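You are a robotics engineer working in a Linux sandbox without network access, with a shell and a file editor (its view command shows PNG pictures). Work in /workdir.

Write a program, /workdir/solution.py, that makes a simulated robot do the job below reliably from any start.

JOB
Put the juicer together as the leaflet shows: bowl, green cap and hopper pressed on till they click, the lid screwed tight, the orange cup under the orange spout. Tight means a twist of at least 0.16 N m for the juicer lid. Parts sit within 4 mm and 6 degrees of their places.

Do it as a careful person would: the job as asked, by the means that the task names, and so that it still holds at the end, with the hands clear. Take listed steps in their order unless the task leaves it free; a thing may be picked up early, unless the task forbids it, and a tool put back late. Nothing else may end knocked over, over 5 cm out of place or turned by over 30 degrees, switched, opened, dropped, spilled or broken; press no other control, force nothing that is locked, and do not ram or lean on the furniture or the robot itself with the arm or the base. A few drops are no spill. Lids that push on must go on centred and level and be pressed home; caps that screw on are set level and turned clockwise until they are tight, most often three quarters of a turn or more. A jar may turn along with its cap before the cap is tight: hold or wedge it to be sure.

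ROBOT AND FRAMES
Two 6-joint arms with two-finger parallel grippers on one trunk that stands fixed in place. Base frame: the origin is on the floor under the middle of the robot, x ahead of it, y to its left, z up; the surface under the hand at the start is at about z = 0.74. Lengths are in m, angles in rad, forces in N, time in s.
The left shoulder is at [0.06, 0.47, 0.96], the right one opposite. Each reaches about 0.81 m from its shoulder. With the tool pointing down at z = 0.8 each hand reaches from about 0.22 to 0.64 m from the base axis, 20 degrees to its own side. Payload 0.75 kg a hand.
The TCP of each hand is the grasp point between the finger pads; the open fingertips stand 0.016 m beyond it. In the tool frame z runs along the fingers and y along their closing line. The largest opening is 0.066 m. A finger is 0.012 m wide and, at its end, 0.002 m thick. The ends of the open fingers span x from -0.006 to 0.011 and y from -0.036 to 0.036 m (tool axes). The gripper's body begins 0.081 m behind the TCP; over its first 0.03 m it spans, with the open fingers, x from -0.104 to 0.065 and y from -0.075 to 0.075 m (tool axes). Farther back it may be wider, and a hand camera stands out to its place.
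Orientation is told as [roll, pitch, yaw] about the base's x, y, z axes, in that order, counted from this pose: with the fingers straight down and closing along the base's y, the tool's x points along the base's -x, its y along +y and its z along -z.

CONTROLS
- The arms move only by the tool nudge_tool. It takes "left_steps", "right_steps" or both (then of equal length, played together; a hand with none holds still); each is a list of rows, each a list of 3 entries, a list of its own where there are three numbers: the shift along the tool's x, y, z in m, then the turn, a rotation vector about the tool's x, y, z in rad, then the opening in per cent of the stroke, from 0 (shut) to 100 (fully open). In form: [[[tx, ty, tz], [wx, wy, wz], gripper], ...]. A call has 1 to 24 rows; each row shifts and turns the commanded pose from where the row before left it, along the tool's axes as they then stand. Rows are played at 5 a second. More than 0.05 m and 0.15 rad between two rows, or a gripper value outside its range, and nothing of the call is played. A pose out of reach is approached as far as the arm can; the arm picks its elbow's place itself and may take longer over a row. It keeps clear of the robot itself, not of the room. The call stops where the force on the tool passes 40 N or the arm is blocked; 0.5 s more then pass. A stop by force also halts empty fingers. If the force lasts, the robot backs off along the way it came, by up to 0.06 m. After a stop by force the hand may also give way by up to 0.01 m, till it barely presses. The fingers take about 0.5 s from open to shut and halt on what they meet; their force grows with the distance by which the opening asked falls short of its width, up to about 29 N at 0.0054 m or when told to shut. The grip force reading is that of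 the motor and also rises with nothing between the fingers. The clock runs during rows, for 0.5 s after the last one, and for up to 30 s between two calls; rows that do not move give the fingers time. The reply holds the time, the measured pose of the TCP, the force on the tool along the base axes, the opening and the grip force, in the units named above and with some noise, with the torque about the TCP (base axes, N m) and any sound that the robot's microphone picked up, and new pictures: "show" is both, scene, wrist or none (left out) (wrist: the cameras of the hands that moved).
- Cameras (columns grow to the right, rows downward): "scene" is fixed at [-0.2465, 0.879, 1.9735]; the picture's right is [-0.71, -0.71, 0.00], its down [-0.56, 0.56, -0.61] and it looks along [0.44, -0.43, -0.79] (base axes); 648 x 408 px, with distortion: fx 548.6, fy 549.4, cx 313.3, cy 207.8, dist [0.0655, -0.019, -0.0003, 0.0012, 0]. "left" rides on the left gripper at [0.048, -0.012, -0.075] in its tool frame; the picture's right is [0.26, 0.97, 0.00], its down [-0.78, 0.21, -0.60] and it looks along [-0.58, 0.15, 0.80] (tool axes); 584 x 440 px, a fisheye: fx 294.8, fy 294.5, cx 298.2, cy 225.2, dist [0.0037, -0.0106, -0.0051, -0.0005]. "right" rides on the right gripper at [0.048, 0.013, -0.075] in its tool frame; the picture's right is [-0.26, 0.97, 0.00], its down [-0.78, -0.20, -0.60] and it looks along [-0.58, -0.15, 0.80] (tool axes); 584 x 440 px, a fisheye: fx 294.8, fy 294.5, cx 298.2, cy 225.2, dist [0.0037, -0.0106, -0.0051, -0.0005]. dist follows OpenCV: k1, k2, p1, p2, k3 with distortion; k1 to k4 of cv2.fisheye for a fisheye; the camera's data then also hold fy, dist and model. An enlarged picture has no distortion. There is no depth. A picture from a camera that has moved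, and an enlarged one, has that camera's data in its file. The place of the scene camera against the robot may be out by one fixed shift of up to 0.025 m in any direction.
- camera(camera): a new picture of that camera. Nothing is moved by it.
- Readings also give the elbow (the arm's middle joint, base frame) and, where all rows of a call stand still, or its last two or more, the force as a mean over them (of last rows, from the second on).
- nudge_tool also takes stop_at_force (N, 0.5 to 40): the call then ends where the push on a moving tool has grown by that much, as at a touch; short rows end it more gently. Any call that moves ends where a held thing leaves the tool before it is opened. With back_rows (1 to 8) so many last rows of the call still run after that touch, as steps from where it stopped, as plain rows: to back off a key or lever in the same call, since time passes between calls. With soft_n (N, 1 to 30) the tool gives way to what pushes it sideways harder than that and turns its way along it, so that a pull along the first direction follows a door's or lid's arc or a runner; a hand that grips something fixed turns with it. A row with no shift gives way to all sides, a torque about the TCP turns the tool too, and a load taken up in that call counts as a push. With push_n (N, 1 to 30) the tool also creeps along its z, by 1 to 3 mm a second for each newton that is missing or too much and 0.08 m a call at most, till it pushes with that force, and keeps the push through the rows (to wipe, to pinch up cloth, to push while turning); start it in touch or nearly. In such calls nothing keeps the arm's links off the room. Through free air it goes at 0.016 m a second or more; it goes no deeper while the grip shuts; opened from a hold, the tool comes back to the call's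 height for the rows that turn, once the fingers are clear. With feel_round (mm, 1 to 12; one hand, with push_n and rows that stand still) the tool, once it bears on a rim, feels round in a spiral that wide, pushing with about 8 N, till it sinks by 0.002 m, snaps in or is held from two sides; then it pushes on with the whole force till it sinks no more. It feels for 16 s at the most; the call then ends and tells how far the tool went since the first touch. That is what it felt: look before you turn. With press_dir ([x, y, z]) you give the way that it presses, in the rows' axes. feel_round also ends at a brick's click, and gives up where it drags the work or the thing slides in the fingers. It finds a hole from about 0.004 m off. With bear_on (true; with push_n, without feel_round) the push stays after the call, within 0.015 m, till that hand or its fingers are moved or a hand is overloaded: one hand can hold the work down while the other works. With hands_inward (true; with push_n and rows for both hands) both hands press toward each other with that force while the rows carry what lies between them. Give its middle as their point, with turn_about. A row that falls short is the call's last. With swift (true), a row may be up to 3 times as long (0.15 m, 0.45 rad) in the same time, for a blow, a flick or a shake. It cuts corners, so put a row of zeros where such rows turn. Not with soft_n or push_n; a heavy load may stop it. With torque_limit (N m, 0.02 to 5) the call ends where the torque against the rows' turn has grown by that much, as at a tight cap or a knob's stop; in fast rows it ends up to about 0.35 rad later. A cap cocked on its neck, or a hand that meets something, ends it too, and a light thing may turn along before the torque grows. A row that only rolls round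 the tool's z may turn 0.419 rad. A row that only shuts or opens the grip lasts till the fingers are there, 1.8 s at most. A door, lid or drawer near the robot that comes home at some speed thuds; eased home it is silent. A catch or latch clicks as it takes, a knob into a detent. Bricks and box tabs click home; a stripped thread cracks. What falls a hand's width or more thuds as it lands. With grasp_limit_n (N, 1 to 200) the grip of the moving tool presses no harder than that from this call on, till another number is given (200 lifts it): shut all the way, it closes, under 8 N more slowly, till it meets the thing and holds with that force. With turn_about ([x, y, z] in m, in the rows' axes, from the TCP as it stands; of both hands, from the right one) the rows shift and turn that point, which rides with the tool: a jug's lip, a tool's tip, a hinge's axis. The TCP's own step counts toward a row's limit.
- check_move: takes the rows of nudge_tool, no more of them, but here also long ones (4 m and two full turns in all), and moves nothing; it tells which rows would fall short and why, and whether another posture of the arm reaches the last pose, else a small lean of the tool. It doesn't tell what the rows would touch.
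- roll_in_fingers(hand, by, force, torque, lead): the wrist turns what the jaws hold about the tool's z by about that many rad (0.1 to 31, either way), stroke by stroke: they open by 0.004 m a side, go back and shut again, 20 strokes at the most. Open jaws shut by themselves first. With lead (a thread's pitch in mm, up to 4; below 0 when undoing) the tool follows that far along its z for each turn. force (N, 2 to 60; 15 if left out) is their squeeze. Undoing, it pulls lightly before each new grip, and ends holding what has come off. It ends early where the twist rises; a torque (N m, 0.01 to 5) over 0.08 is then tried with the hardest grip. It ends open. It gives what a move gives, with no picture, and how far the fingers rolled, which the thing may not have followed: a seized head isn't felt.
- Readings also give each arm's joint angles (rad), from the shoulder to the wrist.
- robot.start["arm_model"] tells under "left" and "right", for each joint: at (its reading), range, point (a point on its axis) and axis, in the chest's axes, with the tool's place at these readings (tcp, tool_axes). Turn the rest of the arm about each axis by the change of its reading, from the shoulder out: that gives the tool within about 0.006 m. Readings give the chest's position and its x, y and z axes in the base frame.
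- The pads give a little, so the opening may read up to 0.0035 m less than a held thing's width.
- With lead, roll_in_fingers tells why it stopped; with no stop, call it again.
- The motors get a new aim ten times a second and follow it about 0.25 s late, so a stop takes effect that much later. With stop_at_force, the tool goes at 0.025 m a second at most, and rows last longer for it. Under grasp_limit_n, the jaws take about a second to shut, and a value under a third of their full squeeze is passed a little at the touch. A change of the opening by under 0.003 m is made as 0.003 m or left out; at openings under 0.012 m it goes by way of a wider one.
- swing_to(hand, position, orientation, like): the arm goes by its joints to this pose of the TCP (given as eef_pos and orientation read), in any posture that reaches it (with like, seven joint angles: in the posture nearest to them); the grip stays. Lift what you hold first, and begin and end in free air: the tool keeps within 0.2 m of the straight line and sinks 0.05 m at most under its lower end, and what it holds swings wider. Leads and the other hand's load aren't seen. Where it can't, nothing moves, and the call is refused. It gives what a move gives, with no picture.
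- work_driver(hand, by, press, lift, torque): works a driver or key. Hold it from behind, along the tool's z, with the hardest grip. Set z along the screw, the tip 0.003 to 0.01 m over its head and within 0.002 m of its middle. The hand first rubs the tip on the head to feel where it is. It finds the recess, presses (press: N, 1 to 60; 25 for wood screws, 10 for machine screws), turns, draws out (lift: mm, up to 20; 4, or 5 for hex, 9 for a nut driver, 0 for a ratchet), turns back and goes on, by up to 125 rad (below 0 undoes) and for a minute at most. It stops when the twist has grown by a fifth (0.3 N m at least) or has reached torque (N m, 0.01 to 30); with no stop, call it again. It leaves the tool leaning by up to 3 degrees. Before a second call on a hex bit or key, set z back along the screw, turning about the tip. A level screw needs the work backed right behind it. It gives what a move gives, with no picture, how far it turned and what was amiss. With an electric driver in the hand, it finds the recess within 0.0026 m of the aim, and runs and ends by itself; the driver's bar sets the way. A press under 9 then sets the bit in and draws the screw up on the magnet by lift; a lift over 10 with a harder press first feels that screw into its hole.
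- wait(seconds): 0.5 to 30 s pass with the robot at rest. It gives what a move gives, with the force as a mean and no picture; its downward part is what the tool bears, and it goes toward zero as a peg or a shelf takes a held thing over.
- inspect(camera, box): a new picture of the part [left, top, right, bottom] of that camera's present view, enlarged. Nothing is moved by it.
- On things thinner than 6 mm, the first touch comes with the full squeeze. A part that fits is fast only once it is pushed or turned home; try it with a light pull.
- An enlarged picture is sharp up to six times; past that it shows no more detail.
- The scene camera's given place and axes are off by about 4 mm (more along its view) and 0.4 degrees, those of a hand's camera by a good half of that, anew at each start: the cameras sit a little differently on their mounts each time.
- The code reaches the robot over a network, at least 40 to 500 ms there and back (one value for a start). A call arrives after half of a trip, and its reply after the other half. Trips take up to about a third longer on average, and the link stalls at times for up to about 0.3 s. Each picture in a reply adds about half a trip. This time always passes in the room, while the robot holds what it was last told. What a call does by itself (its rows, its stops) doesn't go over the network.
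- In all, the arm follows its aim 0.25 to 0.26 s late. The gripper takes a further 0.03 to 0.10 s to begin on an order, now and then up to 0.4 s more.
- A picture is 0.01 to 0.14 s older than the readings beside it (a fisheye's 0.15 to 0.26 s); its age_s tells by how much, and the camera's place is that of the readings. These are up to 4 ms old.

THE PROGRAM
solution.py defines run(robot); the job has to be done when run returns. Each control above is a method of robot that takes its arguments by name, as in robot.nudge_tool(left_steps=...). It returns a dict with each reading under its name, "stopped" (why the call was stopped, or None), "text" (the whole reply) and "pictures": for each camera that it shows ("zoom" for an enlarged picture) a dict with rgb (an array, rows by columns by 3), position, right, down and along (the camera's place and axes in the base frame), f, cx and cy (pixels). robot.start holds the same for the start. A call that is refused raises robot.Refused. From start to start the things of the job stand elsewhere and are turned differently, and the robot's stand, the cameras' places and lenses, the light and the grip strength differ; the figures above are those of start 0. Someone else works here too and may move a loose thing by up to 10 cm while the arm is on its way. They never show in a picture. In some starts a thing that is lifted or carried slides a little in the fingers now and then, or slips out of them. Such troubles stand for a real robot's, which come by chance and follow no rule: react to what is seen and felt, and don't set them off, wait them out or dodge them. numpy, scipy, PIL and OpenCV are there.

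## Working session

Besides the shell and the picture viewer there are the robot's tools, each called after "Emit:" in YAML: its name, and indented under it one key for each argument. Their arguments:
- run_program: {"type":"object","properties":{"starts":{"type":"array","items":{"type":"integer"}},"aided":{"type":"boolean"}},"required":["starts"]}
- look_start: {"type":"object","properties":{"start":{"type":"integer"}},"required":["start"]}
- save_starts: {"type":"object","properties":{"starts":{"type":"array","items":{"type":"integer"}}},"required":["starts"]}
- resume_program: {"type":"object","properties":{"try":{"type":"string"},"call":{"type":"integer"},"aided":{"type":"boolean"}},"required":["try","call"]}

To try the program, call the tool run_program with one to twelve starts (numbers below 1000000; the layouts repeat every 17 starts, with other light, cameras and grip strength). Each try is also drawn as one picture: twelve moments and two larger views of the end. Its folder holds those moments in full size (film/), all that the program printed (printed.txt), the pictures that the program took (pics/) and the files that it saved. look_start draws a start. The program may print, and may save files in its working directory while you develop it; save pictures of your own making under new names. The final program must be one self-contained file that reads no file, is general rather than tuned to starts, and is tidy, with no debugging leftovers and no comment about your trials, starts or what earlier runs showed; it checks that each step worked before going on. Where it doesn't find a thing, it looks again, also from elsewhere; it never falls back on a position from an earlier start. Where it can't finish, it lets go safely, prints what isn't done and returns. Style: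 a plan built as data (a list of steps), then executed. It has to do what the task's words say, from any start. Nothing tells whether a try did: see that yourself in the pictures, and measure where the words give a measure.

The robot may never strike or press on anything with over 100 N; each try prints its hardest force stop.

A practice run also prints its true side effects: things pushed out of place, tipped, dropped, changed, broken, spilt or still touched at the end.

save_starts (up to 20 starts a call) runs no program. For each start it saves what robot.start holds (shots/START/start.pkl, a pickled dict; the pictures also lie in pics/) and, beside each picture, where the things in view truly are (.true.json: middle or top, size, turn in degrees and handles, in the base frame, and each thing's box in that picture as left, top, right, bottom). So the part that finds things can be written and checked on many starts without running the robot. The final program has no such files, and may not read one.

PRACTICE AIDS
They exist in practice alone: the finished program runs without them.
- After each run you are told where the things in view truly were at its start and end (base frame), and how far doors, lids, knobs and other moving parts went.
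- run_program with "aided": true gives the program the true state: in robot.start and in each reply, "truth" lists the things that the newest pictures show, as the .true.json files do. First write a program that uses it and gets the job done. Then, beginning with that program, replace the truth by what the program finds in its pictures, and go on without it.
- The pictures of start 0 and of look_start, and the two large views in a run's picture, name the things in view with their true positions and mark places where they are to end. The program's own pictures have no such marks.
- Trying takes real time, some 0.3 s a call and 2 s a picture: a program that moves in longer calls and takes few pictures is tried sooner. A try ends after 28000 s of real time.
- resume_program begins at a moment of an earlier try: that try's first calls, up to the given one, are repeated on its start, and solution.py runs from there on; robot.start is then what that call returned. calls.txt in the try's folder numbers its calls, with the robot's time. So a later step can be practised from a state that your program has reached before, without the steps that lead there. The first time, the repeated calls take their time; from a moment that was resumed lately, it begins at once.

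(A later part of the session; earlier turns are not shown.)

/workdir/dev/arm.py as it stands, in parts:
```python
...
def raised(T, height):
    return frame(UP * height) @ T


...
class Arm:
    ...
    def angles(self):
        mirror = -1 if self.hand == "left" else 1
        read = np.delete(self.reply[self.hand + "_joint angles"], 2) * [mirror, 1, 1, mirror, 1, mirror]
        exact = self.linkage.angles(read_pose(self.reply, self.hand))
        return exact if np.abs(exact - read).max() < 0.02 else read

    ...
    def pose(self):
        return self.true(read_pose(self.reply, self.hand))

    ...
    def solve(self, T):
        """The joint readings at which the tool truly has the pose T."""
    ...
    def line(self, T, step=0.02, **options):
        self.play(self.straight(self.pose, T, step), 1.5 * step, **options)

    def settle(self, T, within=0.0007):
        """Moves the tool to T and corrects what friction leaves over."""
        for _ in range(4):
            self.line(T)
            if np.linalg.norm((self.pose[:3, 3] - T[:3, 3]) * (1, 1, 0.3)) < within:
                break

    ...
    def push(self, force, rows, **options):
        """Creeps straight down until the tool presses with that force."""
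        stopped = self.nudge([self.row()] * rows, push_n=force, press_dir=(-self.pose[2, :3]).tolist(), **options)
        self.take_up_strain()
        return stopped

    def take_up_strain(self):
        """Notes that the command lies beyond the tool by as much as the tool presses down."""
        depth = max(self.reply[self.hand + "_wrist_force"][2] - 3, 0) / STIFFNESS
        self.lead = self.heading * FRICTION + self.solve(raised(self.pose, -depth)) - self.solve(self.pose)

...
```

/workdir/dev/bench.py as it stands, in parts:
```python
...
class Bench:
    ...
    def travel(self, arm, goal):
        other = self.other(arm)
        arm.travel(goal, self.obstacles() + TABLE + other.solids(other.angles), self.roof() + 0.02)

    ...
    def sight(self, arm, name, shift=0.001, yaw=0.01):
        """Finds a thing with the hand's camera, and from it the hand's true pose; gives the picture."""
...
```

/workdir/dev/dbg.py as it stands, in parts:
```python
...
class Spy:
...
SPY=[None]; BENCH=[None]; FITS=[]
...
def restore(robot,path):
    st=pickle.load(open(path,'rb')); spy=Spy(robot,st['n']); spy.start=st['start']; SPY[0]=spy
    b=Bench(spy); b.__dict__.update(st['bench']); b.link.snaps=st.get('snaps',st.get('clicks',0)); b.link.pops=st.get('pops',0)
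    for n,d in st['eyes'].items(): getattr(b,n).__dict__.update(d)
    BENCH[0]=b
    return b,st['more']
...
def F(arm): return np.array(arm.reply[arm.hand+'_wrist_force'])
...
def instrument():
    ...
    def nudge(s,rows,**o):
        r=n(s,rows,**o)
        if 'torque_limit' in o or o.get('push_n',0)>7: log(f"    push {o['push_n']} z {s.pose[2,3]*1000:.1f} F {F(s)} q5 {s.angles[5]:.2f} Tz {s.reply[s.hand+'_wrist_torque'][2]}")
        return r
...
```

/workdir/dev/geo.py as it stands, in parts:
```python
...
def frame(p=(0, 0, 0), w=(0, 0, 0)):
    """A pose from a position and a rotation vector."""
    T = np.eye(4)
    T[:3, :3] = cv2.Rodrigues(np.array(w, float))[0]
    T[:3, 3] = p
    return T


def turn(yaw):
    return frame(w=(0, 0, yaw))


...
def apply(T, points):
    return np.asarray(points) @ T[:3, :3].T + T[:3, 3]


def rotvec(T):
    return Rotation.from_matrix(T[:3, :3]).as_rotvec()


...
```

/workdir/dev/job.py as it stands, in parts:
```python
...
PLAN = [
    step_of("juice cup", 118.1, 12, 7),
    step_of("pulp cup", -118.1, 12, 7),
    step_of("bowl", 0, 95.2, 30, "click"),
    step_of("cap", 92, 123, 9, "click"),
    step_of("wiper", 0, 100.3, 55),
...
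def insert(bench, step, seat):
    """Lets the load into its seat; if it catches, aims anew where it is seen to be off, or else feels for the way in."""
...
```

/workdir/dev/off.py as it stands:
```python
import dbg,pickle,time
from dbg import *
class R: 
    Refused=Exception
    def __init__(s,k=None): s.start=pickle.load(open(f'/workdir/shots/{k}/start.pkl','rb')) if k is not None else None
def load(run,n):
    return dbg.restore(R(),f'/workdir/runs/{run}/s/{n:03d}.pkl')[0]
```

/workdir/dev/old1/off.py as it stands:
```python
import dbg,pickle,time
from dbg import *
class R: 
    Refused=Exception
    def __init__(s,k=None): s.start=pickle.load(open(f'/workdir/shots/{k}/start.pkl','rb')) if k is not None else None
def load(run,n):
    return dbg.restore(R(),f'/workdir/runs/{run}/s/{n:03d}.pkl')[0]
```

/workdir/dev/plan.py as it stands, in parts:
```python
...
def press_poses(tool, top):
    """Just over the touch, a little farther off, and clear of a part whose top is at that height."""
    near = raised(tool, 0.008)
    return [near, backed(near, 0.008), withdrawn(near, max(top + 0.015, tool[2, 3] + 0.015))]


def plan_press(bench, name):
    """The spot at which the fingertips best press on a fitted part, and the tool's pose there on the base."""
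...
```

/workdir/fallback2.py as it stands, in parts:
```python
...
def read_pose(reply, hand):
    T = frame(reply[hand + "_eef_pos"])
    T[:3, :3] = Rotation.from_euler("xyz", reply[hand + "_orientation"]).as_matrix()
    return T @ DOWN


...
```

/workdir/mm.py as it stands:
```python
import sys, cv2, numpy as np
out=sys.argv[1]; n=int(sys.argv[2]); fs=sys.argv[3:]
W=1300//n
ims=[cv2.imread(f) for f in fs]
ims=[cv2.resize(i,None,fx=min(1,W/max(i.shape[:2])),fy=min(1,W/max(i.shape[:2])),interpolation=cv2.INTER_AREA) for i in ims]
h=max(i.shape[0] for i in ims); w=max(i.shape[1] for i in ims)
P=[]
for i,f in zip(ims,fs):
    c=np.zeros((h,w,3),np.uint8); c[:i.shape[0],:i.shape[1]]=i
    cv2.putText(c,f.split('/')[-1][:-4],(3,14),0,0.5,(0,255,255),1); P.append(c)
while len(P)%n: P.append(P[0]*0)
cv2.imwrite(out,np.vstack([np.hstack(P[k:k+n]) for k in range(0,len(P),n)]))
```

```bash
cd /workdir/runs; sed -n 186,196p 059_start85/log.txt | cut -c1-220; cd 059_start85/o; python /workdir/mm.py /workdir/v/a.png 3 170_sight_base.jpg 181_check_hold_cap.jpg 183_check_hold_cap.jpg 192_look_on_juicer_cap2.jpg 207_look_on_juicer_cap2.jpg 223_sight_base.jpg; cd /workdir/dev; grep -n '"cap"' -A6 parts.py | head -30; grep -n '"bowl"' -A22 parts.py | head -50; grep -n "def push" -A16 arm.py; sed -n 222,245p plan.py
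```

```text
== cap call 207 t=353.9
   [209] sight base 0.72 n=1536 d=[ 0.  -0.2  0.6] [-0.  0.  0.]
    push 8 z 903.4 F [ 1.3 -1.7 12.4] q5 0.07 Tz -0.01
    push 15 z 903.4 F [ 0.5 -0.4 16.7] q5 0.07 Tz -0.01
    push 21 z 904.0 F [-0.3 -0.1 18.7] q5 0.07 Tz 0.02
    push 26 z 903.5 F [ 0.4 -0.7 26.1] q5 0.07 Tz 0.03
    push 30 z 903.3 F [ 0.7 -1.  28.5] q5 0.07 Tz -0.01
    push 30 z 896.6 F [12.  -8.1 19.1] q5 0.07 Tz -0.01
   TRUTH base [0.459, 0.206, 0.802] -> [0.452, 0.214, 0.802] yaw -2.0->1.0 tilt 0
  press [222 t=377.8] cpu 0.5 cap snaps 1
   [223] sight base 0.65 n=1481 d=[-7.2  9.4 -1.3] [0.2 0.1 3.6]
43:    "cap": [Lathe("green", [(0, 10), (6, 10), (6, 0), (10.9, 0), (10.9, 20), (8.9, 22), (0, 22)], soft=(1,))],
44-    "pusher": [Lathe("grey", [(0, 0), (14, 0), (18, 3.5), (18, 45), (24, 45), (24, 49), (11, 49),
45-                              (13, 88), (10, 92), (0, 92)])],
46-    "pulp cup": cup("black"),
47-    "leaflet": [Hull("print", [(x, y + d, z) for x in (-210, 210) for y, z in ((-97, 4), (54, 264)) for d in (0, 2)])],
48-}
49-ROUND = set(SHAPES) - {"base", "bowl", "leaflet"}
--
53:LYING = {"juice cup": 87, "pulp cup": 87, "cap": 90, "wiper": 93, "strainer": 72, "auger": 81, "lid": 115, "hopper": 61,
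54-         "pusher": 82}
55:TOPPLED = {"juice cup": 180, "pulp cup": 180, "cap": 180, "wiper": 180, "strainer": 180, "auger": 116, "lid": 180,
56-           "hopper": 180, "pusher": 106}
57-
58-
59-def middle_of(name):
60-    return UP * (SKINS[name][:, 2].max() + SKINS[name][:, 2].min()) / 2
61-
27:    "bowl": [Lathe("glass", [(9.3, 0), (57, 0), (58, 60), (55, 60), (55, 5.3), (8, 5.3)]),
28-             box("orange", (56.5, 113.4), (-10.2, 10.2), (13.2, 26.5)),
29-             Lathe("black", [(5.6, 26.5), (5.6, 35.5), (0, 35.5)], (92, 0)),
30-             box("black", (-107.5, -56.3), (-15.5, 15.5), (14, 32.2)),
31-             box("black", (-3.7, 3.7), (57.4, 81.2), (13.7, 43.2))],
32-    "lid": [ring("black", 59, 62.5, 0, 10),
33-            Lathe("glass", [(56, 10), (56, 43), (23, 56), (23, 105), (20, 105), (20, 56)], soft=(0,))],
34-    "wiper": [ring("white", 44.3, 53.6, 0, 6.8), ring("white", 44.3, 50.1, 56, 70)],
35-    "strainer": [Lathe("black", [(0, 0), (25, 0), (25, 3), (0, 3)]),
36-                 Lathe("mesh", [(25, 3), (38.6, 72), (38, 72), (24.4, 3)], soft=(0, 1, 2, 3)),
37-                 Lathe("black", [(38.6, 72), (49.1, 72), (49.1, 85), (41, 85), (38.6, 72)], soft=(4,))],
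38-    "hopper": [Lathe("red", [(24.5, 0), (27.3, 0), (27.3, 13), (47, 36), (44, 36), (26, 15), (19.5, 15),
39-                             (19.5, 12), (24.5, 12), (24.5, 0)], soft=(8, 9))],
40-    "juice cup": cup("orange"),
41-    "auger": [Lathe("brown", [(0, 0), (17, 0), (24.5, 22), (28.5, 44), (27.4, 56.5), (10, 69.3), (10, 91.7), (8, 94), (0, 94)],
42-                    soft=(2, 3))],
43-    "cap": [Lathe("green", [(0, 10), (6, 10), (6, 0), (10.9, 0), (10.9, 20), (8.9, 22), (0, 22)], soft=(1,))],
44-    "pusher": [Lathe("grey", [(0, 0), (14, 0), (18, 3.5), (18, 45), (24, 45), (24, 49), (11, 49),
45-                              (13, 88), (10, 92), (0, 92)])],
46-    "pulp cup": cup("black"),
47-    "leaflet": [Hull("print", [(x, y + d, z) for x in (-210, 210) for y, z in ((-97, 4), (54, 264)) for d in (0, 2)])],
48-}
49:ROUND = set(SHAPES) - {"base", "bowl", "leaflet"}
50-SKINS = {name: skin(solids, 0.011) for name, solids in SHAPES.items()}
51-
52-# The tilts (degrees) at which the round parts lie on their sides, and those at which they lie head down.
53-LYING = {"juice cup": 87, "pulp cup": 87, "cap": 90, "wiper": 93, "strainer": 72, "auger": 81, "lid": 115, "hopper": 61,
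54-         "pusher": 82}
55-TOPPLED = {"juice cup": 180, "pulp cup": 180, "cap": 180, "wiper": 180, "strainer": 180, "auger": 116, "lid": 180,
56-           "hopper": 180, "pusher": 106}
57-
58-
59-def middle_of(name):
60-    return UP * (SKINS[name][:, 2].max() + SKINS[name][:, 2].min()) / 2
61-
62-
63-def on_side(name, tilt):
64-    """The pose of a round part that lies at that tilt on z = 0, with its middle over the origin."""
65-    r, z = np.vstack([solid.profile for solid in SHAPES[name]]).T
66-    foot = (-middle_of(name)[2] * np.sin(tilt), 0, (r * np.sin(tilt) - z * np.cos(tilt)).max())
67-    return frame(foot, (0, tilt, 0))
337:    def push(self, force, rows, **options):
338-        """Creeps straight down until the tool presses with that force."""
339-        stopped = self.nudge([self.row()] * rows, push_n=force, press_dir=(-self.pose[2, :3]).tolist(), **options)
340-        self.take_up_strain()
341-        return stopped
342-
343-    def take_up_strain(self):
344-        """Notes that the command lies beyond the tool by as much as the tool presses down."""
345-        depth = max(self.reply[self.hand + "_wrist_force"][2] - 3, 0) / STIFFNESS
346-        self.lead = self.heading * FRICTION + self.solve(raised(self.pose, -depth)) - self.solve(self.pose)
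347-
348-    def grip(self, opening, **options):
349-        self.opening = opening
350-        self.nudge([self.row()] * 2, **options)
        x, y, z, opening = np.multiply(spot, MM)
        for tilt in TILTS:
            cost = 4 * tilt ** 2 + 100 * np.hypot(x, y) + 3 * bench.pressed_in_vain.count(spot)
            if cost < best[0]:
                touch = DOWN @ frame(w=(0, tilt, 0)) @ frame(-TIP + (0.004 * np.sign(tilt), 0, 0))
                tools = [pose @ frame((x, y, z), (0, 0, a)) @ touch for a in TURNS]
                more, k = best_way(bench.left, [press_poses(tool, top) for tool in tools],
                                   others + bench.obstacles("base"), opening, [(SHAPES[name], pose)], best[0] - cost)
                best = min(best, (cost + more, spot, inv(base) @ tools[k]), key=lambda item: item[0])
    if best[0] == np.inf:
        raise Trouble("the %s can't be pressed" % name)
    return best[1:]
```

View /workdir/v/a.png

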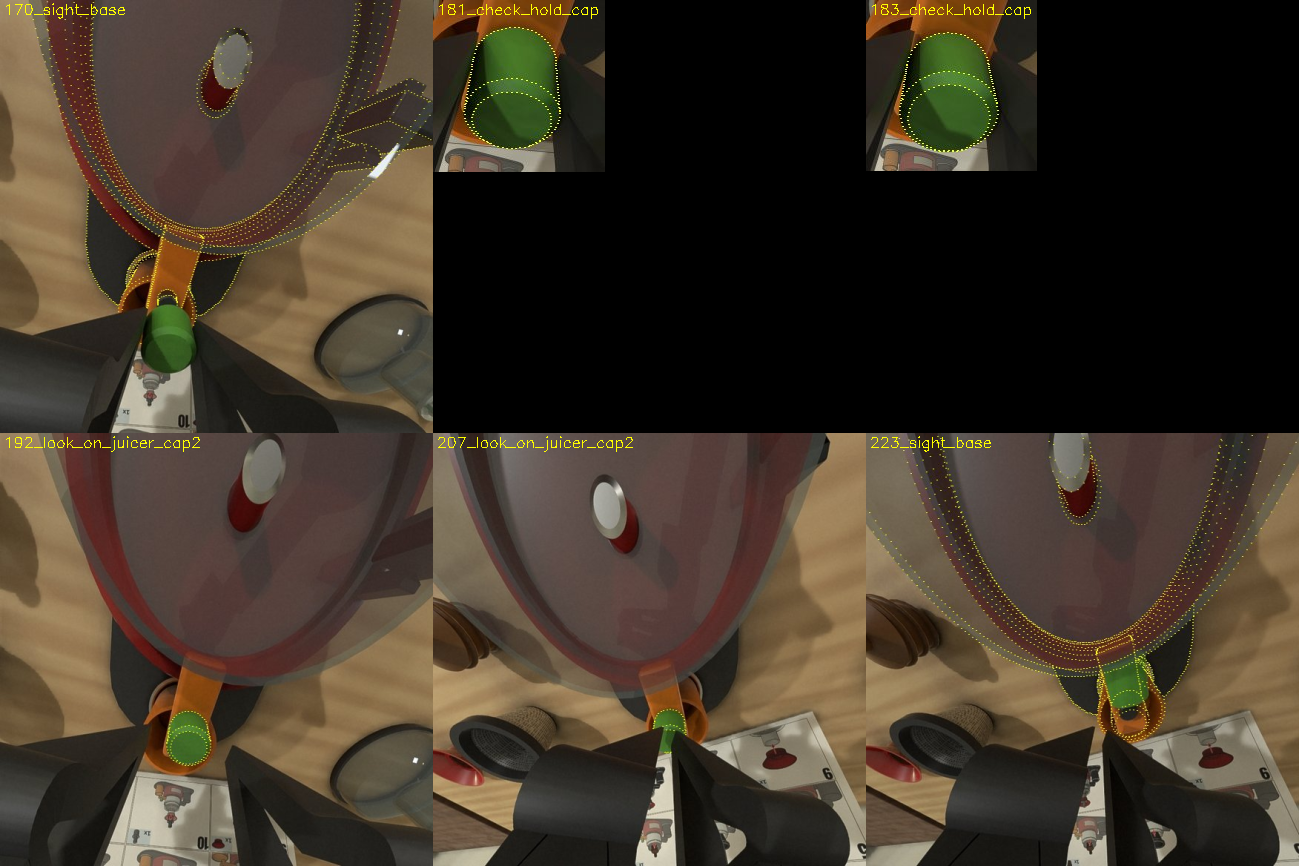

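```bash
cd /workdir/dev; grep -n "^def run" -A48 dbg.py; ls ../runs/059_start85/s | sort -n | tr '\n' ' ' | cut -c1-300; sed -n 150,352p arm.py
```

```text
155:def run(robot,path=None,drops=0,over=0):
156-    instrument()
157-    if over: stage_over(over,int(abs(robot.start['left_eef_pos'][0])*1e4)); stage(0,0)
158-    if drops: stage(drops,int(abs(robot.start['left_eef_pos'][0])*1e4))
159-    if path:
160-        b,more=restore(robot,path); k=[s.part for s in PLAN].index(more['part'])
161-        J.PLAN=PLAN[k:]; J.Bench=lambda r: b; J.run(SPY[0])
162-    else:
163-        SPY[0]=Spy(robot); J.run(SPY[0])
164-    verdict()
165-def verdict():
166-    spy=SPY[0]; r=spy.camera(camera='scene')
167-    if 'truth' not in r: return
168-    T=true_poses(spy.truth.values()); bad=[]
169-    for st in PLAN:
170-        e=(T[st.part][:3,3]-(T['base']@st.seat)[:3,3])*1000 if st.part in T else np.full(3,999.)
171-        if np.linalg.norm(e[:2])>3.2 or abs(e[2])>1.4 or spy.truth[st.part]['tilt']>3: bad.append(f"{st.part} {e} tilt {spy.truth.get(st.part,{}).get('tilt')}")
172-    log('VERDICT','OK' if not bad and BENCH[0].link.snaps-BENCH[0].link.pops==3 else 'FAIL',bad,'snaps',BENCH[0].link.snaps,'t',spy.t,errs(BENCH[0]))
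173-def survey_only(robot):
174-    instrument(); SPY[0]=Spy(robot); b=BENCH[0]=Bench(SPY[0])
175-    try: b.survey()
176-    except Trouble as e: print(e)
177-    print('t',SPY[0].t,errs(b))
000.pkl 027.pkl 037.pkl 054.pkl 066.pkl 084.pkl 097.pkl 118.pkl 128.pkl 141.pkl 149.pkl 163.pkl 192.pkl 207.pkl 223.pkl 225.pkl 449.pkl 694.pkl 917.pkl 1130.pkl 1322.pkl 1441.pkl 1606.pkl 
        R = self.waist(read)
        T = frame(R @ self.shift) @ read
        T[:3, :3] = R @ self.skew @ R.T @ T[:3, :3]
        return T

    def solve(self, T):
        """The joint readings at which the tool truly has the pose T."""
        read = T
        for _ in range(3):
            R = self.waist(read)
            read = frame(-R @ self.shift) @ T
            read[:3, :3] = R @ self.skew.T @ R.T @ T[:3, :3]
        return self.linkage.angles(read)

    def correct(self, pose, found):
        """Learns the error of the readings from the fit found for a thing that has that pose."""
        T, read = pose @ inv(self.mount @ found.pose), read_pose(self.reply, self.hand)
        R = self.waist(read)
        self.shift, self.skew = R.T @ (T[:3, 3] - read[:3, 3]), R.T @ T[:3, :3] @ read[:3, :3].T @ R
        self.fixed_at, self.residue = self.angles, 0.6 * found.cov

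    # What its camera sees.

    def look(self, points):
        return enlarge(self.link, self.hand, apply(inv(self.camera), points), 100)

    def fingers(self):
        return [(solids, frame((0, side * self.width / 2, 0))) for side, solids in FINGERS.items()]

    def cargo(self):
        """The fingers and their load, in the tool's frame."""
        return self.fingers() + ([(SHAPES[self.load], self.hold)] if self.load else [])

    def blockers(self):
        return placed(self.cargo(), inv(self.mount))

    def share_seen(self, tool, points):
        """How many of the points the camera would see past the fingers and their load, were the tool there."""
        points = apply(inv(tool @ self.mount), points)
        return np.mean((unit(points)[:, 2] > 0.72) * clearness(np.zeros(3), points, self.blockers()))

    def calibrate(self):
        """Finds the camera's true place on the hand from where it sees the empty fingertips."""
        tips = [(solids[:1], pose) for solids, pose in self.fingers()]
        view = self.look(apply(self.pose, [(x, side * (self.width / 2 + 0.014), z) for side in (-1, 1)
                                           for x, z in ((0.016, 0.02), (-0.012, -0.008))]))
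        found = fit(view, tips, inv(self.mount), doubt(np.eye(4), 0.0025, 0.002))
        if found.score > 0.4:
            self.mount, self.calibrated = inv(found.pose), True

    def check_hold(self):
        """Finds how the load lies in the fingers, where it may have slid or swung; tells whether it was seen there."""
        eye, best = inv(self.mount), Fit(None, None, 0, 0)
        holds = [frame(PAD, (0, 0.35 * k, 0)) @ frame(-PAD) @ self.hold for k in (0, 0, 1, -1, 2, -2, 3, -3, 4, -4)]
        for count, hold in enumerate(holds):
            if count < 2:
                points = np.vstack([apply(T, SKINS[self.load]) for T in (holds if count else [hold])])
                view = self.look(apply(self.pose, np.vstack([points + (x, x, 0) for x in (-0.008, 0.008)])))
            shift, tilt = ((0.005, 0.002, 0.005), (0.1, 0.15, 0.1)) if count else (0.002, 0.05)
            found = fit(view, [(SHAPES[self.load], np.eye(4))], eye @ hold, doubt(eye @ frame(PAD), shift, tilt),
                        placed(self.fingers(), eye))
            if found.score > best.score + 0.06 and found.count > 60:
                best = found
            if best.score > 0.68 - 0.05 * count:
                break
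        if best.score >= HELD:
            self.hold = self.mount @ best.pose
        return best.score >= HELD

    # How it moves.

    def body(self, opening):
        """Points on the hand and on its load, in the tool's frame."""
        return np.vstack([hand_skin(opening)] + ([apply(self.hold, SKINS[self.load])] if self.load else []))

    def solids(self, q):
        """The whole arm at the joint readings q, as things."""
        upper, fore, tool = self.linkage.links(q)
        return [(LIMB, upper), (LIMB, fore), (WRIST + HAND, tool)] + placed(self.cargo(), self.true(tool))

    def clearance(self, q, things, body):
        """The least distance from the arm at q, with the points body on its tool, to the things."""
        _, fore, tool = self.linkage.links(q)
        spine = np.vstack([np.linspace(fore[:3, 3], fore[:3, 3] + self.linkage.fore * fore[:3, 2], 7),
                           apply(tool, (0, 0, -0.15))])
        return min(gap(apply(self.true(tool), body), things), gap(spine, things, 0.09) - 0.05)

    def row(self, step=np.eye(4)):
        return [step[:3, 3].tolist(), rotvec(step).tolist(), round(100 * self.opening / STROKE, 1)]

    def nudge(self, rows, **options):
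        """Plays the rows; tells why they were stopped, if they were."""
        self.reply = self.link.call("nudge_tool", **{self.hand + "_steps": rows}, **options)
        return self.reply["stopped"]

    def run(self, rows, **options):
        """Plays any number of rows that have to be played to their end."""
        for chunk in np.array_split(np.arange(len(rows)), -(-len(rows) // 24)):
            if self.nudge([rows[k] for k in chunk], **options):
                self.lead, self.heading = np.zeros(6), np.zeros(6)
                raise Trouble("the %s arm was %s" % (self.hand, self.reply["stopped"].split(";")[0]))

    def play(self, path, step, **options):
        """Runs through a list of joint readings, each command leading by the joint's friction."""
        start = at = self.angles
        aim, heading = start + self.lead, self.heading
        last, rows = self.linkage.pose(aim), []
        for q in path:
            moves = np.abs(q - at) > 0.0009
            heading = np.where(moves, np.sign(q - at), heading)
            aim, at = np.where(moves, q + heading * FRICTION, aim), np.where(moves, q, at)
            for T in between(last, self.linkage.pose(aim), step, 0.145):
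                rows.append(self.row(inv(last) @ T))
                last = T
        rows.append(self.row())
        self.run(rows, **options)
        now = self.angles
        went = (np.abs(now - start) > 0.002) & (np.abs(aim - now) > 0.3 * FRICTION) | (np.abs(at - start) > 0.1)
        self.lead = np.where(went, heading * FRICTION, np.clip(aim - now, -2 * FRICTION, 2 * FRICTION))
        self.heading = heading

    def straight(self, a, b, step):
        return [self.solve(T) for T in between(a, b, step, 0.1)]

    def line(self, T, step=0.02, **options):
        self.play(self.straight(self.pose, T, step), 1.5 * step, **options)

    def settle(self, T, within=0.0007):
        """Moves the tool to T and corrects what friction leaves over."""
        for _ in range(4):
            self.line(T)
            if np.linalg.norm((self.pose[:3, 3] - T[:3, 3]) * (1, 1, 0.3)) < within:
                break

    def descend(self, T):
        """Comes down to T in short steps, in which the joints keep their heading and so steer truly."""
        start = self.angles
        for _ in range(int((self.pose[2, 3] - T[2, 3]) / 0.004) + 3):
            height = self.pose[2, 3] - T[2, 3]
            if height < 0.0015:
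                break
            self.run([self.row(inv(self.pose) @ between(self.pose, raised(T, max(height - 0.004, 0)), 0.02, 0.1)[0])])
        self.heading = np.sign(self.angles - start)
        self.lead = self.heading * FRICTION

    def sweep(self, a, b):
        """Joint readings at even steps along the straight joint move from a (left out) to b."""
        poses = [self.linkage.pose(q) for q in np.linspace(a, b, 7)]
        steps = [inv(P) @ Q for P, Q in zip(poses, poses[1:])]
        n = int(6 * max(max(np.linalg.norm(S[:3, 3]) / 0.04, np.linalg.norm(rotvec(S)) / 0.13) for S in steps)) + 1
        return list(np.linspace(a, b, n + 1)[1:])

    def above(self, q, height):
        """Joint readings on the way up from q until the tool is at that height, drawn in as far as reach demands."""
        T, path = self.linkage.pose(q), [q]
        inward = -0.01 * np.array([np.cos(q[0]), np.sin(q[0]), 0])
        while T[2, 3] < height - 0.003:
            T = raised(T, min(height - T[2, 3], 0.035))
            for _ in range(8):
                higher = self.linkage.angles(T)
                if self.linkage.strain(np.r_[higher[:5], 0]) < np.inf and np.abs(higher - path[-1]).max() < 1:
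                    break
                T = frame(inward) @ T
            else:
                break
            path.append(higher)
        return path

    def travel(self, goal, things, floor):
        """Goes to the joint readings goal: up, across with hand and load over the height floor, and down."""
        here, body = self.angles, self.body(max(self.opening, self.width))
        ends = [self.linkage.pose(q) for q in (here, goal)]
        wanted = 0.8 * min(self.clearance(q, things, body) for q in (here, goal)) - 0.001
        hang = max(T[2, 3] - apply(T, body)[:, 2].min() for T in ends)
        heights = [0] * int(np.linalg.norm(ends[0][:2, 3] - ends[1][:2, 3]) < 0.05)
        ways = []
        for height in heights + list(floor + hang + np.arange(0, 0.3, 0.04)):
            up, down = self.above(here, height), self.above(goal, height)
            path = up[1:] + self.sweep(up[-1], down[-1]) + down[-2::-1]
            ways.append((min(self.clearance(q, things, body) for q in path), path))
            if ways[-1][0] >= wanted:
                break
        room, path = max(ways, key=lambda way: way[0])
        if room < min(wanted, 0.006):
            raise Trouble("there is no free way for the %s arm" % self.hand)
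        self.play(path, 0.049)

    def push(self, force, rows, **options):
        """Creeps straight down until the tool presses with that force."""
        stopped = self.nudge([self.row()] * rows, push_n=force, press_dir=(-self.pose[2, :3]).tolist(), **options)
        self.take_up_strain()
        return stopped

    def take_up_strain(self):
        """Notes that the command lies beyond the tool by as much as the tool presses down."""
        depth = max(self.reply[self.hand + "_wrist_force"][2] - 3, 0) / STIFFNESS
        self.lead = self.heading * FRICTION + self.solve(raised(self.pose, -depth)) - self.solve(self.pose)

    def grip(self, opening, **options):
        self.opening = opening
        self.nudge([self.row()] * 2, **options)
```

```bash
cd /workdir/dev; sed -n 1,60p dbg.py | cut -c1-200; grep -n "^def restore" -A14 dbg.py; grep -n "FINGERS\b" -A8 parts.py arm.py kin.py | head -30
```

```text
import pickle, os, time, sys, numpy as np, cv2
import vis, arm as A, bench as B, plan as PL, job as J
from job import *
np.set_printoptions(linewidth=200,suppress=True,precision=1)
NAMES={'juicer base':'base','juice cup':'juice cup','pulp cup':'pulp cup','wiper frame':'wiper','juicer strainer':'strainer','juicer auger':'auger','food pusher':'pusher','juicer bowl':'bowl','drip st
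def true_poses(things):
    out={}
    for t in things:
        n=NAMES.get(t['name'])
        if n:
            T=frame([*t['centre'][:2],t['foot_top_z'][0]],[0,0,np.radians(t['yaw'])])
            if n=='bowl': T=T@frame((-0.003,-0.0125,0))
            out[n]=T
    return out
def layout(k):
    import dl
    return true_poses(dl.truth(k).values())
def overlay(view,things,T,blockers=(),im=None,col=(0,255,255)):
    im=view.rgb[...,::-1].copy() if im is None else im
    px,_,_,_=outline(view,things,T,blockers)
    for u in np.round(px).astype(int): im[u[1],u[0]:u[0]+2]=col
    return im
def nameof(solids):
    return next((n for n,s in SHAPES.items() if s is solids),'tips')
LOG=[None]
def log(*a):
    if LOG[0]: print(*a,file=LOG[0],flush=True)
class Spy:
    def __init__(s,robot,n=0): s._r=robot; s.start=robot.start; s.Refused=robot.Refused; s.n=n; s.t=0; s.truth={}
    def __getattr__(s,k):
        def call(**kw):
            r=getattr(s._r,k)(**kw); s.n+=1; s.t=r.get('t',s.t)
            if 'truth' in r:
                for t in r['truth']:
                    n=NAMES.get(t['name']); old=s.truth.get(n); s.truth[n]=t
                    if old and n and np.linalg.norm(np.subtract(old['centre'],t['centre']))>0.008 and not any(a.load==n for a in (BENCH[0].left,BENCH[0].right)) and n not in BENCH[0].fitted or (old an
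                        log(f'   TRUTH {n} {old["centre"]} -> {t["centre"]} yaw {old["yaw"]}->{t["yaw"]} tilt {t["tilt"]}')
            std=('t:','left_','right_','chest ')
            extra=[l for l in r['text'].split('\n') if l and not l.startswith(std) and 'joints allow' not in l and 'stops so far' not in l] if k not in('inspect','camera') else []
            if extra or r['stopped']: log(f'   [{s.n} t={s.t}]',{a:b for a,b in kw.items() if 'steps' not in a and a not in('press_dir','turn_about')},' | '.join(extra)[:300],*([r.get(h+'_wrist_force'
            return r
        return call
SPY=[None]; BENCH=[None]; FITS=[]
_fit=vis.fit
def fit(view,things,prior,cov,blockers=()):
    f=_fit(view,things,prior,cov,blockers); n=SPY[0].n; name=nameof(things[0][0]); os.makedirs('o',exist_ok=True)
    d=inv(prior)@f.pose; who=sys._getframe(1).f_code.co_name; who=sys._getframe(2).f_code.co_name if who=='match' else who
    log(f'   [{n}] {who} {name} {f.score:.2f} n={f.count} d={d[:3,3]*1000} {np.degrees(rotvec(d))}')
    who='anchor' if who=='<dictcomp>' else who; FITS.append(n)
    tag=f'o/{n:03d}_{who}_{name.replace(" ","")}{FITS.count(n) if FITS.count(n)>1 else ""}'
    im=overlay(view,things,f.pose,blockers); cv2.imwrite(tag+'.jpg',im,[1,85])
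    p=dict(view.picture); p['rgb']=cv2.imencode('.png',p['rgb'])[1]
    if f.score<0.45 or os.path.exists('/workdir/dev/DUMP'):
        pickle.dump(dict(pic=p,things=things,prior=prior,cov=cov,blockers=blockers,fit=tuple(f)),open(tag+'.pkl','wb'))
    return f
_init=View.__init__
def init(s,p,k=1): _init(s,p,k); s.picture=dict(p,scale=k)
View.__init__=init
def snapshot(bench,tag,**more):
    spy=SPY[0]
65:def restore(robot,path):
66-    st=pickle.load(open(path,'rb')); spy=Spy(robot,st['n']); spy.start=st['start']; SPY[0]=spy
67-    b=Bench(spy); b.__dict__.update(st['bench']); b.link.snaps=st.get('snaps',st.get('clicks',0)); b.link.pops=st.get('pops',0)
68-    for n,d in st['eyes'].items(): getattr(b,n).__dict__.update(d)
69-    BENCH[0]=b
70-    return b,st['more']
71-def wrap(mod,name,after=None):
72-    f=getattr(mod,name)
73-    def g(*a,**k):
74-        t=time.process_time()
75-        r=f(*a,**k)
76-        log(f'  {name} [{SPY[0].n} t={SPY[0].t}] cpu {time.process_time()-t:.1f}', after(r,*a,**k) if after else '')
77-        return r
78-    setattr(mod,name,g)
79-def F(arm): return np.array(arm.reply[arm.hand+'_wrist_force'])
arm.py:9:FINGERS = {side: finger(side) for side in (-1, 1)}
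arm.py:10:FINGER_SKINS = {side: np.vstack([skin(solids, 0.009), solids[0].corners]) for side, solids in FINGERS.items()}
arm.py-11-HAND = [box("black", (-20, 20), (-77, 77), (-101, -75)), box("black", (-105, -20), (-25, 25), (-140, -92)),
arm.py-12-        box("black", (20, 70), (-32, 32), (-100, -72))]
arm.py-13-HAND_SKIN = np.vstack([np.vstack([solid.surface(0.016), solid.corners]) for solid in HAND])
arm.py-14-WRIST = [Lathe("black", [(0, -240), (55, -240), (55, -100), (0, -100)])]
arm.py-15-LIMB = [Lathe("black", [(0, -45), (60, -45), (60, 350), (0, 350)])]
arm.py-16-
arm.py-17-# How far each joint's command has to lead before the joint follows (rad), and the arm's stiffness (N/m).
arm.py-18-FRICTION = np.array([0.002, 0.015, 0.007, 0.0022, 0.0035, 0.0026])
--
arm.py:177:        return [(solids, frame((0, side * self.width / 2, 0))) for side, solids in FINGERS.items()]
arm.py-178-
arm.py-179-    def cargo(self):
arm.py-180-        """The fingers and their load, in the tool's frame."""
arm.py-181-        return self.fingers() + ([(SHAPES[self.load], self.hold)] if self.load else [])
arm.py-182-
arm.py-183-    def blockers(self):
arm.py-184-        return placed(self.cargo(), inv(self.mount))
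arm.py-185-
```

```bash
cd /workdir/dev; cat > x_cap.py <<'E'
import dbg, job as J, cv2
from dbg import *
def state(arm,tag):
    r=SPY[0].inspect(camera='left',box=[200,130,420,350]); t=SPY[0].truth
    cv2.imwrite(f'{tag}.png',r['pictures']['zoom']['rgb'][...,::-1])
    b=BENCH[0]; tip=apply(inv(b.poses['base']@PLAN[3].seat)@arm.pose,TIP)*1000
    print(tag,'n',SPY[0].n,'tip',tip,'F',F(arm),'Tq',np.array(arm.reply['left_wrist_torque'])*100,'q',np.degrees(arm.angles),'cap',t['cap']['centre'],t['cap']['tilt'],t['cap']['foot_top_z'],'base',t['base']['centre'],'snaps',b.link.snaps)
def go(robot,path,forces=(8,15,21,26,30,30),opening=8,shift=(0,0),yaw=0,**opt):
    instrument(); bench,more=restore(robot,path); arm=bench.left
    spot,rel=plan_press(bench,'cap'); rel=frame((shift[0]*MM,shift[1]*MM,0))@rel@frame(TIP)@turn(yaw)@frame(-TIP)
    def poses():
        base=bench.poses['base']; return press_poses(base@rel,apply(base@bench.fitted['cap'],SKINS['cap'])[:,2].max())
    arm.opening=opening*MM; bench.travel(arm,arm.solve(poses()[2])); bench.sight(arm,'base',.002,.02)
    arm.settle(poses()[1],.001); arm.line(poses()[0]); state(arm,'a'); s=bench.link.snaps
    for k,f in enumerate(forces):
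        arm.push(f,7 if k==0 else 4,**opt); state(arm,f'p{k}_{f}')
        if bench.link.snaps>s: break
    arm.line(poses()[0]); arm.line(poses()[2]); state(arm,'z')
E
cat > ../solution.py <<'E'
import sys; sys.path.insert(0,'/workdir/dev')
import x_cap
def run(robot): x_cap.go(robot,'/workdir/runs/059_start85/s/192.pkl')
E
```

```text
(no output)
```

Emit:
resume_program:
  try: "059_start85"
  call: 192
  aided: true

```text
start 85: the program ran to its end; ended at 358 s after 22 calls; force stops 0; side effects: none; picture: runs/060_start85/film.png
truly, at the start (base frame, m): juicer base middle [0.459, 0.206, 0.802], turned -2.0 degrees; juice cup middle [0.324, 0.031, 0.779], turned 159.0 degrees; pulp cup middle [0.317, -0.076, 0.779], turned -30.0 degrees; wiper frame middle [0.658, 0.704, 0.775], turned -154.0 degrees; juicer strainer middle [0.559, -0.015, 0.782], turned -88.0 degrees; juicer auger middle [0.449, 0.015, 0.787], turned -95.0 degrees; food pusher middle [0.343, -0.195, 0.786], turned -55.0 degrees; juicer bowl middle [0.375, 0.602, 0.77], turned -76.0 degrees; drip stop cap middle [0.458, -0.198, 0.751], turned -151.0 degrees; juicer lid middle [0.598, 0.482, 0.792], turned 166.0 degrees; juicer hopper middle [0.58, -0.209, 0.758], turned -85.0 degrees
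truly, at the end (base frame, m): juicer base middle [0.447, 0.218, 0.802], turned 3.0 degrees; juice cup middle [0.566, 0.224, 0.791], turned -153.0 degrees; pulp cup middle [0.331, 0.212, 0.791], turned 33.0 degrees; wiper frame middle [0.658, 0.704, 0.775], turned -154.0 degrees; juicer strainer middle [0.559, -0.015, 0.782], turned -88.0 degrees; juicer auger middle [0.449, 0.015, 0.787], turned -95.0 degrees; food pusher middle [0.343, -0.195, 0.786], turned -55.0 degrees; juicer bowl middle [0.45, 0.23, 0.865], turned 3.0 degrees; drip stop cap middle [0.539, 0.223, 0.874], turned -64.0 degrees; juicer lid middle [0.598, 0.482, 0.792], turned 166.0 degrees; juicer hopper middle [0.58, -0.209, 0.758], turned -85.0 degrees; juicer leaflet middle [0.77, 0.172, 0.873], turned -85.0 degrees
a n 199 tip [ 3.7 -4.1 31.1] F [ 1.4 -1.   1.6] Tq [13. 12. -2.] q [-28.7  36.1  65.8  -1.   64.6   4.1] cap [0.55, 0.202, 0.876] 0 [0.865, 0.887] base [0.459, 0.206, 0.802] snaps 1
p0_8 n 201 tip [ 4.6 -4.5 24.6] F [-4.8  2.4 10.3] Tq [13. 27. -2.] q [-28.7  36.3  66.7  -1.   63.1   4.1] cap [0.551, 0.202, 0.875] 2 [0.864, 0.887] base [0.459, 0.206, 0.802] snaps 1
p1_15 n 203 tip [ 6.  -5.1 24. ] F [-1.6  0.8 19.5] Tq [20. 36.  0.] q [-28.6  36.3  66.9  -1.1  62.4   4.2] cap [0.552, 0.202, 0.875] 7 [0.863, 0.888] base [0.459, 0.206, 0.802] snaps 1
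p2_21 n 205 tip [ 7.3 -5.6 24.6] F [-3.5  1.5 21.8] Tq [33. 39.  0.] q [-28.7  36.3  66.9  -0.9  62.1   4. ] cap [0.552, 0.201, 0.876] 11 [0.862, 0.889] base [0.459, 0.206, 0.802] snaps 1
p3_26 n 207 tip [10.  -7.4 24.6] F [ 0.1  0.6 26.3] Tq [25. 40.  3.] q [-28.7  36.   67.6  -1.   60.3   4.1] cap [0.552, 0.201, 0.876] 15 [0.862, 0.891] base [0.459, 0.206, 0.802] snaps 1
p4_30 n 209 tip [12.8 -8.9 24.2] F [ 1.1 -0.6 30.6] Tq [28. 37.  3.] q [-28.7  36.   68.   -1.1  58.9   4.1] cap [0.553, 0.2, 0.877] 19 [0.862, 0.892] base [0.459, 0.206, 0.802] snaps 1
p5_30 n 211 tip [ 15.7 -10.9  13. ] F [11.8 -4.7 19.3] Tq [12. 10. -4.] q [-28.8  36.8  68.8  -1.   56.5   4.1] cap [0.551, 0.203, 0.874] 0 [0.863, 0.885] base [0.459, 0.206, 0.802] snaps 2
z n 214 tip [-8.  -3.1 31.7] F [-2.9  1.  -2.9] Tq [ -4. -14.  -2.] q [-29.2  36.8  63.8  -0.7  69.8   3.1] cap [0.539, 0.223, 0.874] 0 [0.863, 0.885] base [0.447, 0.218, 0.802] snaps 2
```

```bash
cd /workdir/dev; sed -n 1,200p kin.py | head -110; sed -n 17,42p arm.py; sed -n 108,150p arm.py
```

```text
from find import *


# ---------------------------------------------------------------- kinematics

DOWN = frame(w=(0, np.pi, 0))


def read_pose(reply, hand):
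    T = frame(reply[hand + "_eef_pos"])
    T[:3, :3] = Rotation.from_euler("xyz", reply[hand + "_orientation"]).as_matrix()
    return T @ DOWN


class Linkage:
    """Waist, shoulder, elbow and a three-axis wrist; angles are counted alike on both arms."""

    def __init__(self, start, hand):
        model = start["arm_model"][hand]
        point, at = np.array(model["point"]), model["at"]
        self.shoulder = start["chest position"] + point[1]
        self.upper = np.linalg.norm(point[3] - point[1])
        self.fore = np.linalg.norm(point[5] - point[3])
        self.hand = np.linalg.norm(model["tcp"] - point[5])
        elbow, outward = point[3] - point[1], unit((point[5] - point[1])[:2])
        self.crank = np.arctan2(elbow[:2] @ outward, elbow[2]) - at[1]
        self.limits = np.delete(model["range"], 2, 0)

    def links(self, q):
        """The poses of the upper arm, the forearm and the tool, each with its z along its length."""
        upper = frame(self.shoulder, (0, 0, q[0])) @ frame(w=(0, q[1] + self.crank, 0))
        fore = upper @ frame((0, 0, self.upper), (0, q[2] - self.crank, 0))
        wrist = fore @ frame((0, 0, self.fore), (0, 0, q[3])) @ frame(w=(0, q[4], 0))
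        return upper, fore, wrist @ frame((0, 0, self.hand), (0, 0, q[5]))

    def pose(self, q):
        return self.links(q)[2]

    def angles(self, T):
        """The joint angles for a tool pose; the arm is stretched toward one that is out of reach."""
        x, y, z = T[:3, 3] - self.hand * T[:3, 2] - self.shoulder
        span = np.clip(np.sqrt(x * x + y * y + z * z), 0.05, self.upper + self.fore - 1e-4)
        line = np.arctan2(np.hypot(x, y), z)
        up, fore = (np.arccos((a * a + span * span - b * b) / (2 * a * span))
                    for a, b in ((self.upper, self.fore), (self.fore, self.upper)))
        waist, shoulder = np.arctan2(y, x), line - up - self.crank
        R = (turn(waist) @ frame(w=(0, line + fore, 0)))[:3, :3].T @ T[:3, :3]
        return np.array([waist, shoulder, line + fore - shoulder, np.arctan2(R[1, 2], R[0, 2]),
                         np.arccos(np.clip(R[2, 2], -1, 1)), np.arctan2(R[2, 1], -R[2, 0])])

    def strain(self, q):
        """Near zero in an easy posture, infinite in one too close to the end of the arm's reach."""
        room = np.r_[np.minimum(q - self.limits[:, 0], self.limits[:, 1] - q).min() - 0.08,
                     q[2] - self.crank - 0.38, q[4] - 0.3]
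        if room.min() <= 0:
            return np.inf
        return (np.maximum(1 - room / 0.35, 0) ** 2).sum() + 0.03 * q[5] ** 2 + 0.1 * q[3] ** 2
# How far each joint's command has to lead before the joint follows (rad), and the arm's stiffness (N/m).
FRICTION = np.array([0.002, 0.015, 0.007, 0.0022, 0.0035, 0.0026])
STIFFNESS = 2200


class Trouble(Exception):
    """A step did not go as it should."""


class Link:
    """The robot's calls; it keeps count of the catches that were heard to take and to let go."""

    def __init__(self, robot):
        self.robot, self.start = robot, robot.start
        self.snaps = self.pops = 0

    def call(self, control, **arguments):
        try:
            reply = getattr(self.robot, control)(**arguments)
        except self.robot.Refused as refusal:
            raise Trouble("%s was refused: %s" % (control, refusal))
        heard = str(reply.get("heard"))
        self.snaps += heard.count("snap")
        self.pops += heard.count("pop")
        return reply

        self.linkage = Linkage(link.start, hand)
        self.mount = inv(read_pose(link.start, hand)) @ camera_pose(link.start["pictures"][hand])
        self.calibrated = False
        self.opening = STROKE
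        self.lead, self.heading = np.zeros(6), np.zeros(6)
        self.shift, self.skew = np.zeros(3), np.eye(3)
        self.fixed_at, self.residue = self.angles, doubt(frame((0, 0, 0.07)), 0.005, 0.055)
        self.load, self.hold, self.manner = None, None, None

    # Where the tool is.

    @property
    def angles(self):
        mirror = -1 if self.hand == "left" else 1
        read = np.delete(self.reply[self.hand + "_joint angles"], 2) * [mirror, 1, 1, mirror, 1, mirror]
        exact = self.linkage.angles(read_pose(self.reply, self.hand))
        return exact if np.abs(exact - read).max() < 0.02 else read

    @property
    def pose(self):
        return self.true(read_pose(self.reply, self.hand))

    @property
    def camera(self):
        return self.pose @ self.mount

    @property
    def width(self):
        return self.reply[self.hand + "_gripper_width"]

    @property
    def unsure(self):
        """The doubt about the tool's pose: what the last picture left open, and more for the way since then."""
        way = min(np.linalg.norm(self.angles - self.fixed_at), 1.3)
        return carried(self.residue, self.camera) + doubt(backed(self.pose, 0.03), 0.0015 + 0.003 * way, 0.006 + 0.018 * way)

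    def waist(self, read):
        x, y, _ = backed(read, self.linkage.hand)[:3, 3] - self.linkage.shoulder
        return turn(np.arctan2(y, x))[:3, :3]

    def true(self, read):
        """The tool's pose for a pose that is read; the error of the readings swings round with the waist."""
        R = self.waist(read)
```

```bash
cd /workdir/dev; cat > x_stiff.py <<'E'
import dbg, job as J, pickle
from dbg import *
def go(robot,path):
    instrument(); bench,more=restore(robot,path); arm=bench.left; rng=np.random.default_rng(0); out=[]
    for xy,tilt in (((0.42,0.66),0),((0.36,0.56),0.0),((0.50,0.68),0.3)):
        T=frame((*xy,TABLE_Z+0.04))@frame(w=(0,-tilt,0))@DOWN
        arm.opening=0.02; bench.travel(arm,arm.solve(T)); arm.settle(raised(T,-0.012)); arm.push(10,10)
        cmd=read_pose(arm.reply,'left'); base=cmd.copy(); rows=[]
        for k in range(40):
            d=rng.uniform(-1,1,3)*(0.002,0.002,0.004); d[2]-=0.002
            new=frame(d)@base@frame(w=rng.uniform(-1,1,3)*0.015)
            arm.nudge([arm.row(inv(cmd)@new),arm.row(),arm.row(),arm.row()]); cmd=new
            rows.append((arm.linkage.angles(cmd),arm.angles,np.r_[F(arm),arm.reply['left_wrist_torque']],arm.reply['stopped']))
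        out.append(rows); arm.take_up_strain(); arm.line(raised(T,0.03))
    pickle.dump((out,arm.linkage),open('/workdir/dev/stiff.pkl','wb'))
E
cat > ../solution.py <<'E'
import sys; sys.path.insert(0,'/workdir/dev')
import x_stiff
def run(robot): x_stiff.go(robot,'/workdir/runs/059_start85/s/192.pkl')
E
```

```text
(no output)
```

Emit:
resume_program:
  try: "059_start85"
  call: 192
  aided: true

```text
start 85: the program ran to its end; ended at 572 s after 138 calls; force stops 0; side effects: none; picture: runs/061_start85/film.png
truly, at the start (base frame, m): juicer base middle [0.459, 0.206, 0.802], turned -2.0 degrees; juice cup middle [0.324, 0.031, 0.779], turned 159.0 degrees; pulp cup middle [0.317, -0.076, 0.779], turned -30.0 degrees; wiper frame middle [0.658, 0.704, 0.775], turned -154.0 degrees; juicer strainer middle [0.559, -0.015, 0.782], turned -88.0 degrees; juicer auger middle [0.449, 0.015, 0.787], turned -95.0 degrees; food pusher middle [0.343, -0.195, 0.786], turned -55.0 degrees; juicer bowl middle [0.375, 0.602, 0.77], turned -76.0 degrees; drip stop cap middle [0.458, -0.198, 0.751], turned -151.0 degrees; juicer lid middle [0.598, 0.482, 0.792], turned 166.0 degrees; juicer hopper middle [0.58, -0.209, 0.758], turned -85.0 degrees
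truly, at the end (base frame, m): juicer base middle [0.459, 0.206, 0.802], turned -2.0 degrees; juice cup middle [0.578, 0.201, 0.791], turned -158.0 degrees; pulp cup middle [0.342, 0.211, 0.791], turned 27.0 degrees; wiper frame middle [0.658, 0.704, 0.775], turned -154.0 degrees; juicer strainer middle [0.559, -0.015, 0.782], turned -88.0 degrees; juicer auger middle [0.449, 0.015, 0.787], turned -95.0 degrees; food pusher middle [0.343, -0.195, 0.786], turned -55.0 degrees; juicer bowl middle [0.462, 0.218, 0.865], turned -2.0 degrees; drip stop cap middle [0.55, 0.202, 0.876], turned -66.0 degrees; juicer lid middle [0.598, 0.482, 0.792], turned 166.0 degrees; juicer hopper middle [0.58, -0.209, 0.758], turned -85.0 degrees
```

```bash
cd /workdir/dev; cat > a_stiff.py <<'E'
from off import *
import pickle
out,L=pickle.load(open('stiff.pkl','rb'))
np.set_printoptions(precision=2,suppress=True,linewidth=200)
def jac(q):
    T=L.pose(q); c=[]
    for i in range(6):
        P=L.pose(q+1e-5*np.eye(6)[i]); c.append(np.r_[P[:3,3]-T[:3,3],T[:3,:3]@rotvec(inv(T)@P)]/1e-5)
    return np.array(c).T
for rows in out:
    e=np.array([r[0]-r[1] for r in rows]); tau=np.array([-jac(r[1]).T@r[2] for r in rows]); W=np.array([r[2] for r in rows])
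    print('stops',sum(bool(r[3]) for r in rows),'Fz',W[:,2].min(),W[:,2].max())
    for i in range(6):
        p=np.polyfit(e[:,i],tau[:,i],1); print(i,f'k={p[0]:.1f} off={p[1]:.2f} spread e={e[:,i].std():.4f} resid={np.std(tau[:,i]-np.polyval(p,e[:,i])):.3f}')
E
python a_stiff.py
```

```text
stops 0 Fz 8.7 32.1
0 k=112.7 off=-0.09 spread e=0.0032 resid=0.374
1 k=63.4 off=5.77 spread e=0.0077 resid=1.883
2 k=195.5 off=-1.63 spread e=0.0073 resid=0.788
3 k=17.9 off=-0.03 spread e=0.0057 resid=0.162
4 k=18.1 off=-2.55 spread e=0.0082 resid=0.771
5 k=1.3 off=-0.05 spread e=0.0066 resid=0.060
stops 0 Fz 0.1 25.4
0 k=70.1 off=-0.02 spread e=0.0036 resid=0.341
1 k=103.9 off=2.69 spread e=0.0081 resid=1.569
2 k=209.8 off=0.55 spread e=0.0059 resid=0.733
3 k=7.1 off=-0.03 spread e=0.0070 resid=0.147
4 k=34.3 off=-0.70 spread e=0.0086 resid=0.742
5 k=-0.5 off=-0.02 spread e=0.0082 resid=0.051
stops 0 Fz 1.0 18.0
0 k=146.0 off=0.21 spread e=0.0029 resid=0.433
1 k=92.6 off=2.95 spread e=0.0050 resid=1.903
2 k=202.5 off=1.77 spread e=0.0057 resid=0.915
3 k=6.4 off=0.03 spread e=0.0083 resid=0.132
4 k=26.7 off=-0.08 spread e=0.0084 resid=0.564
5 k=0.4 off=0.00 spread e=0.0102 resid=0.049
```

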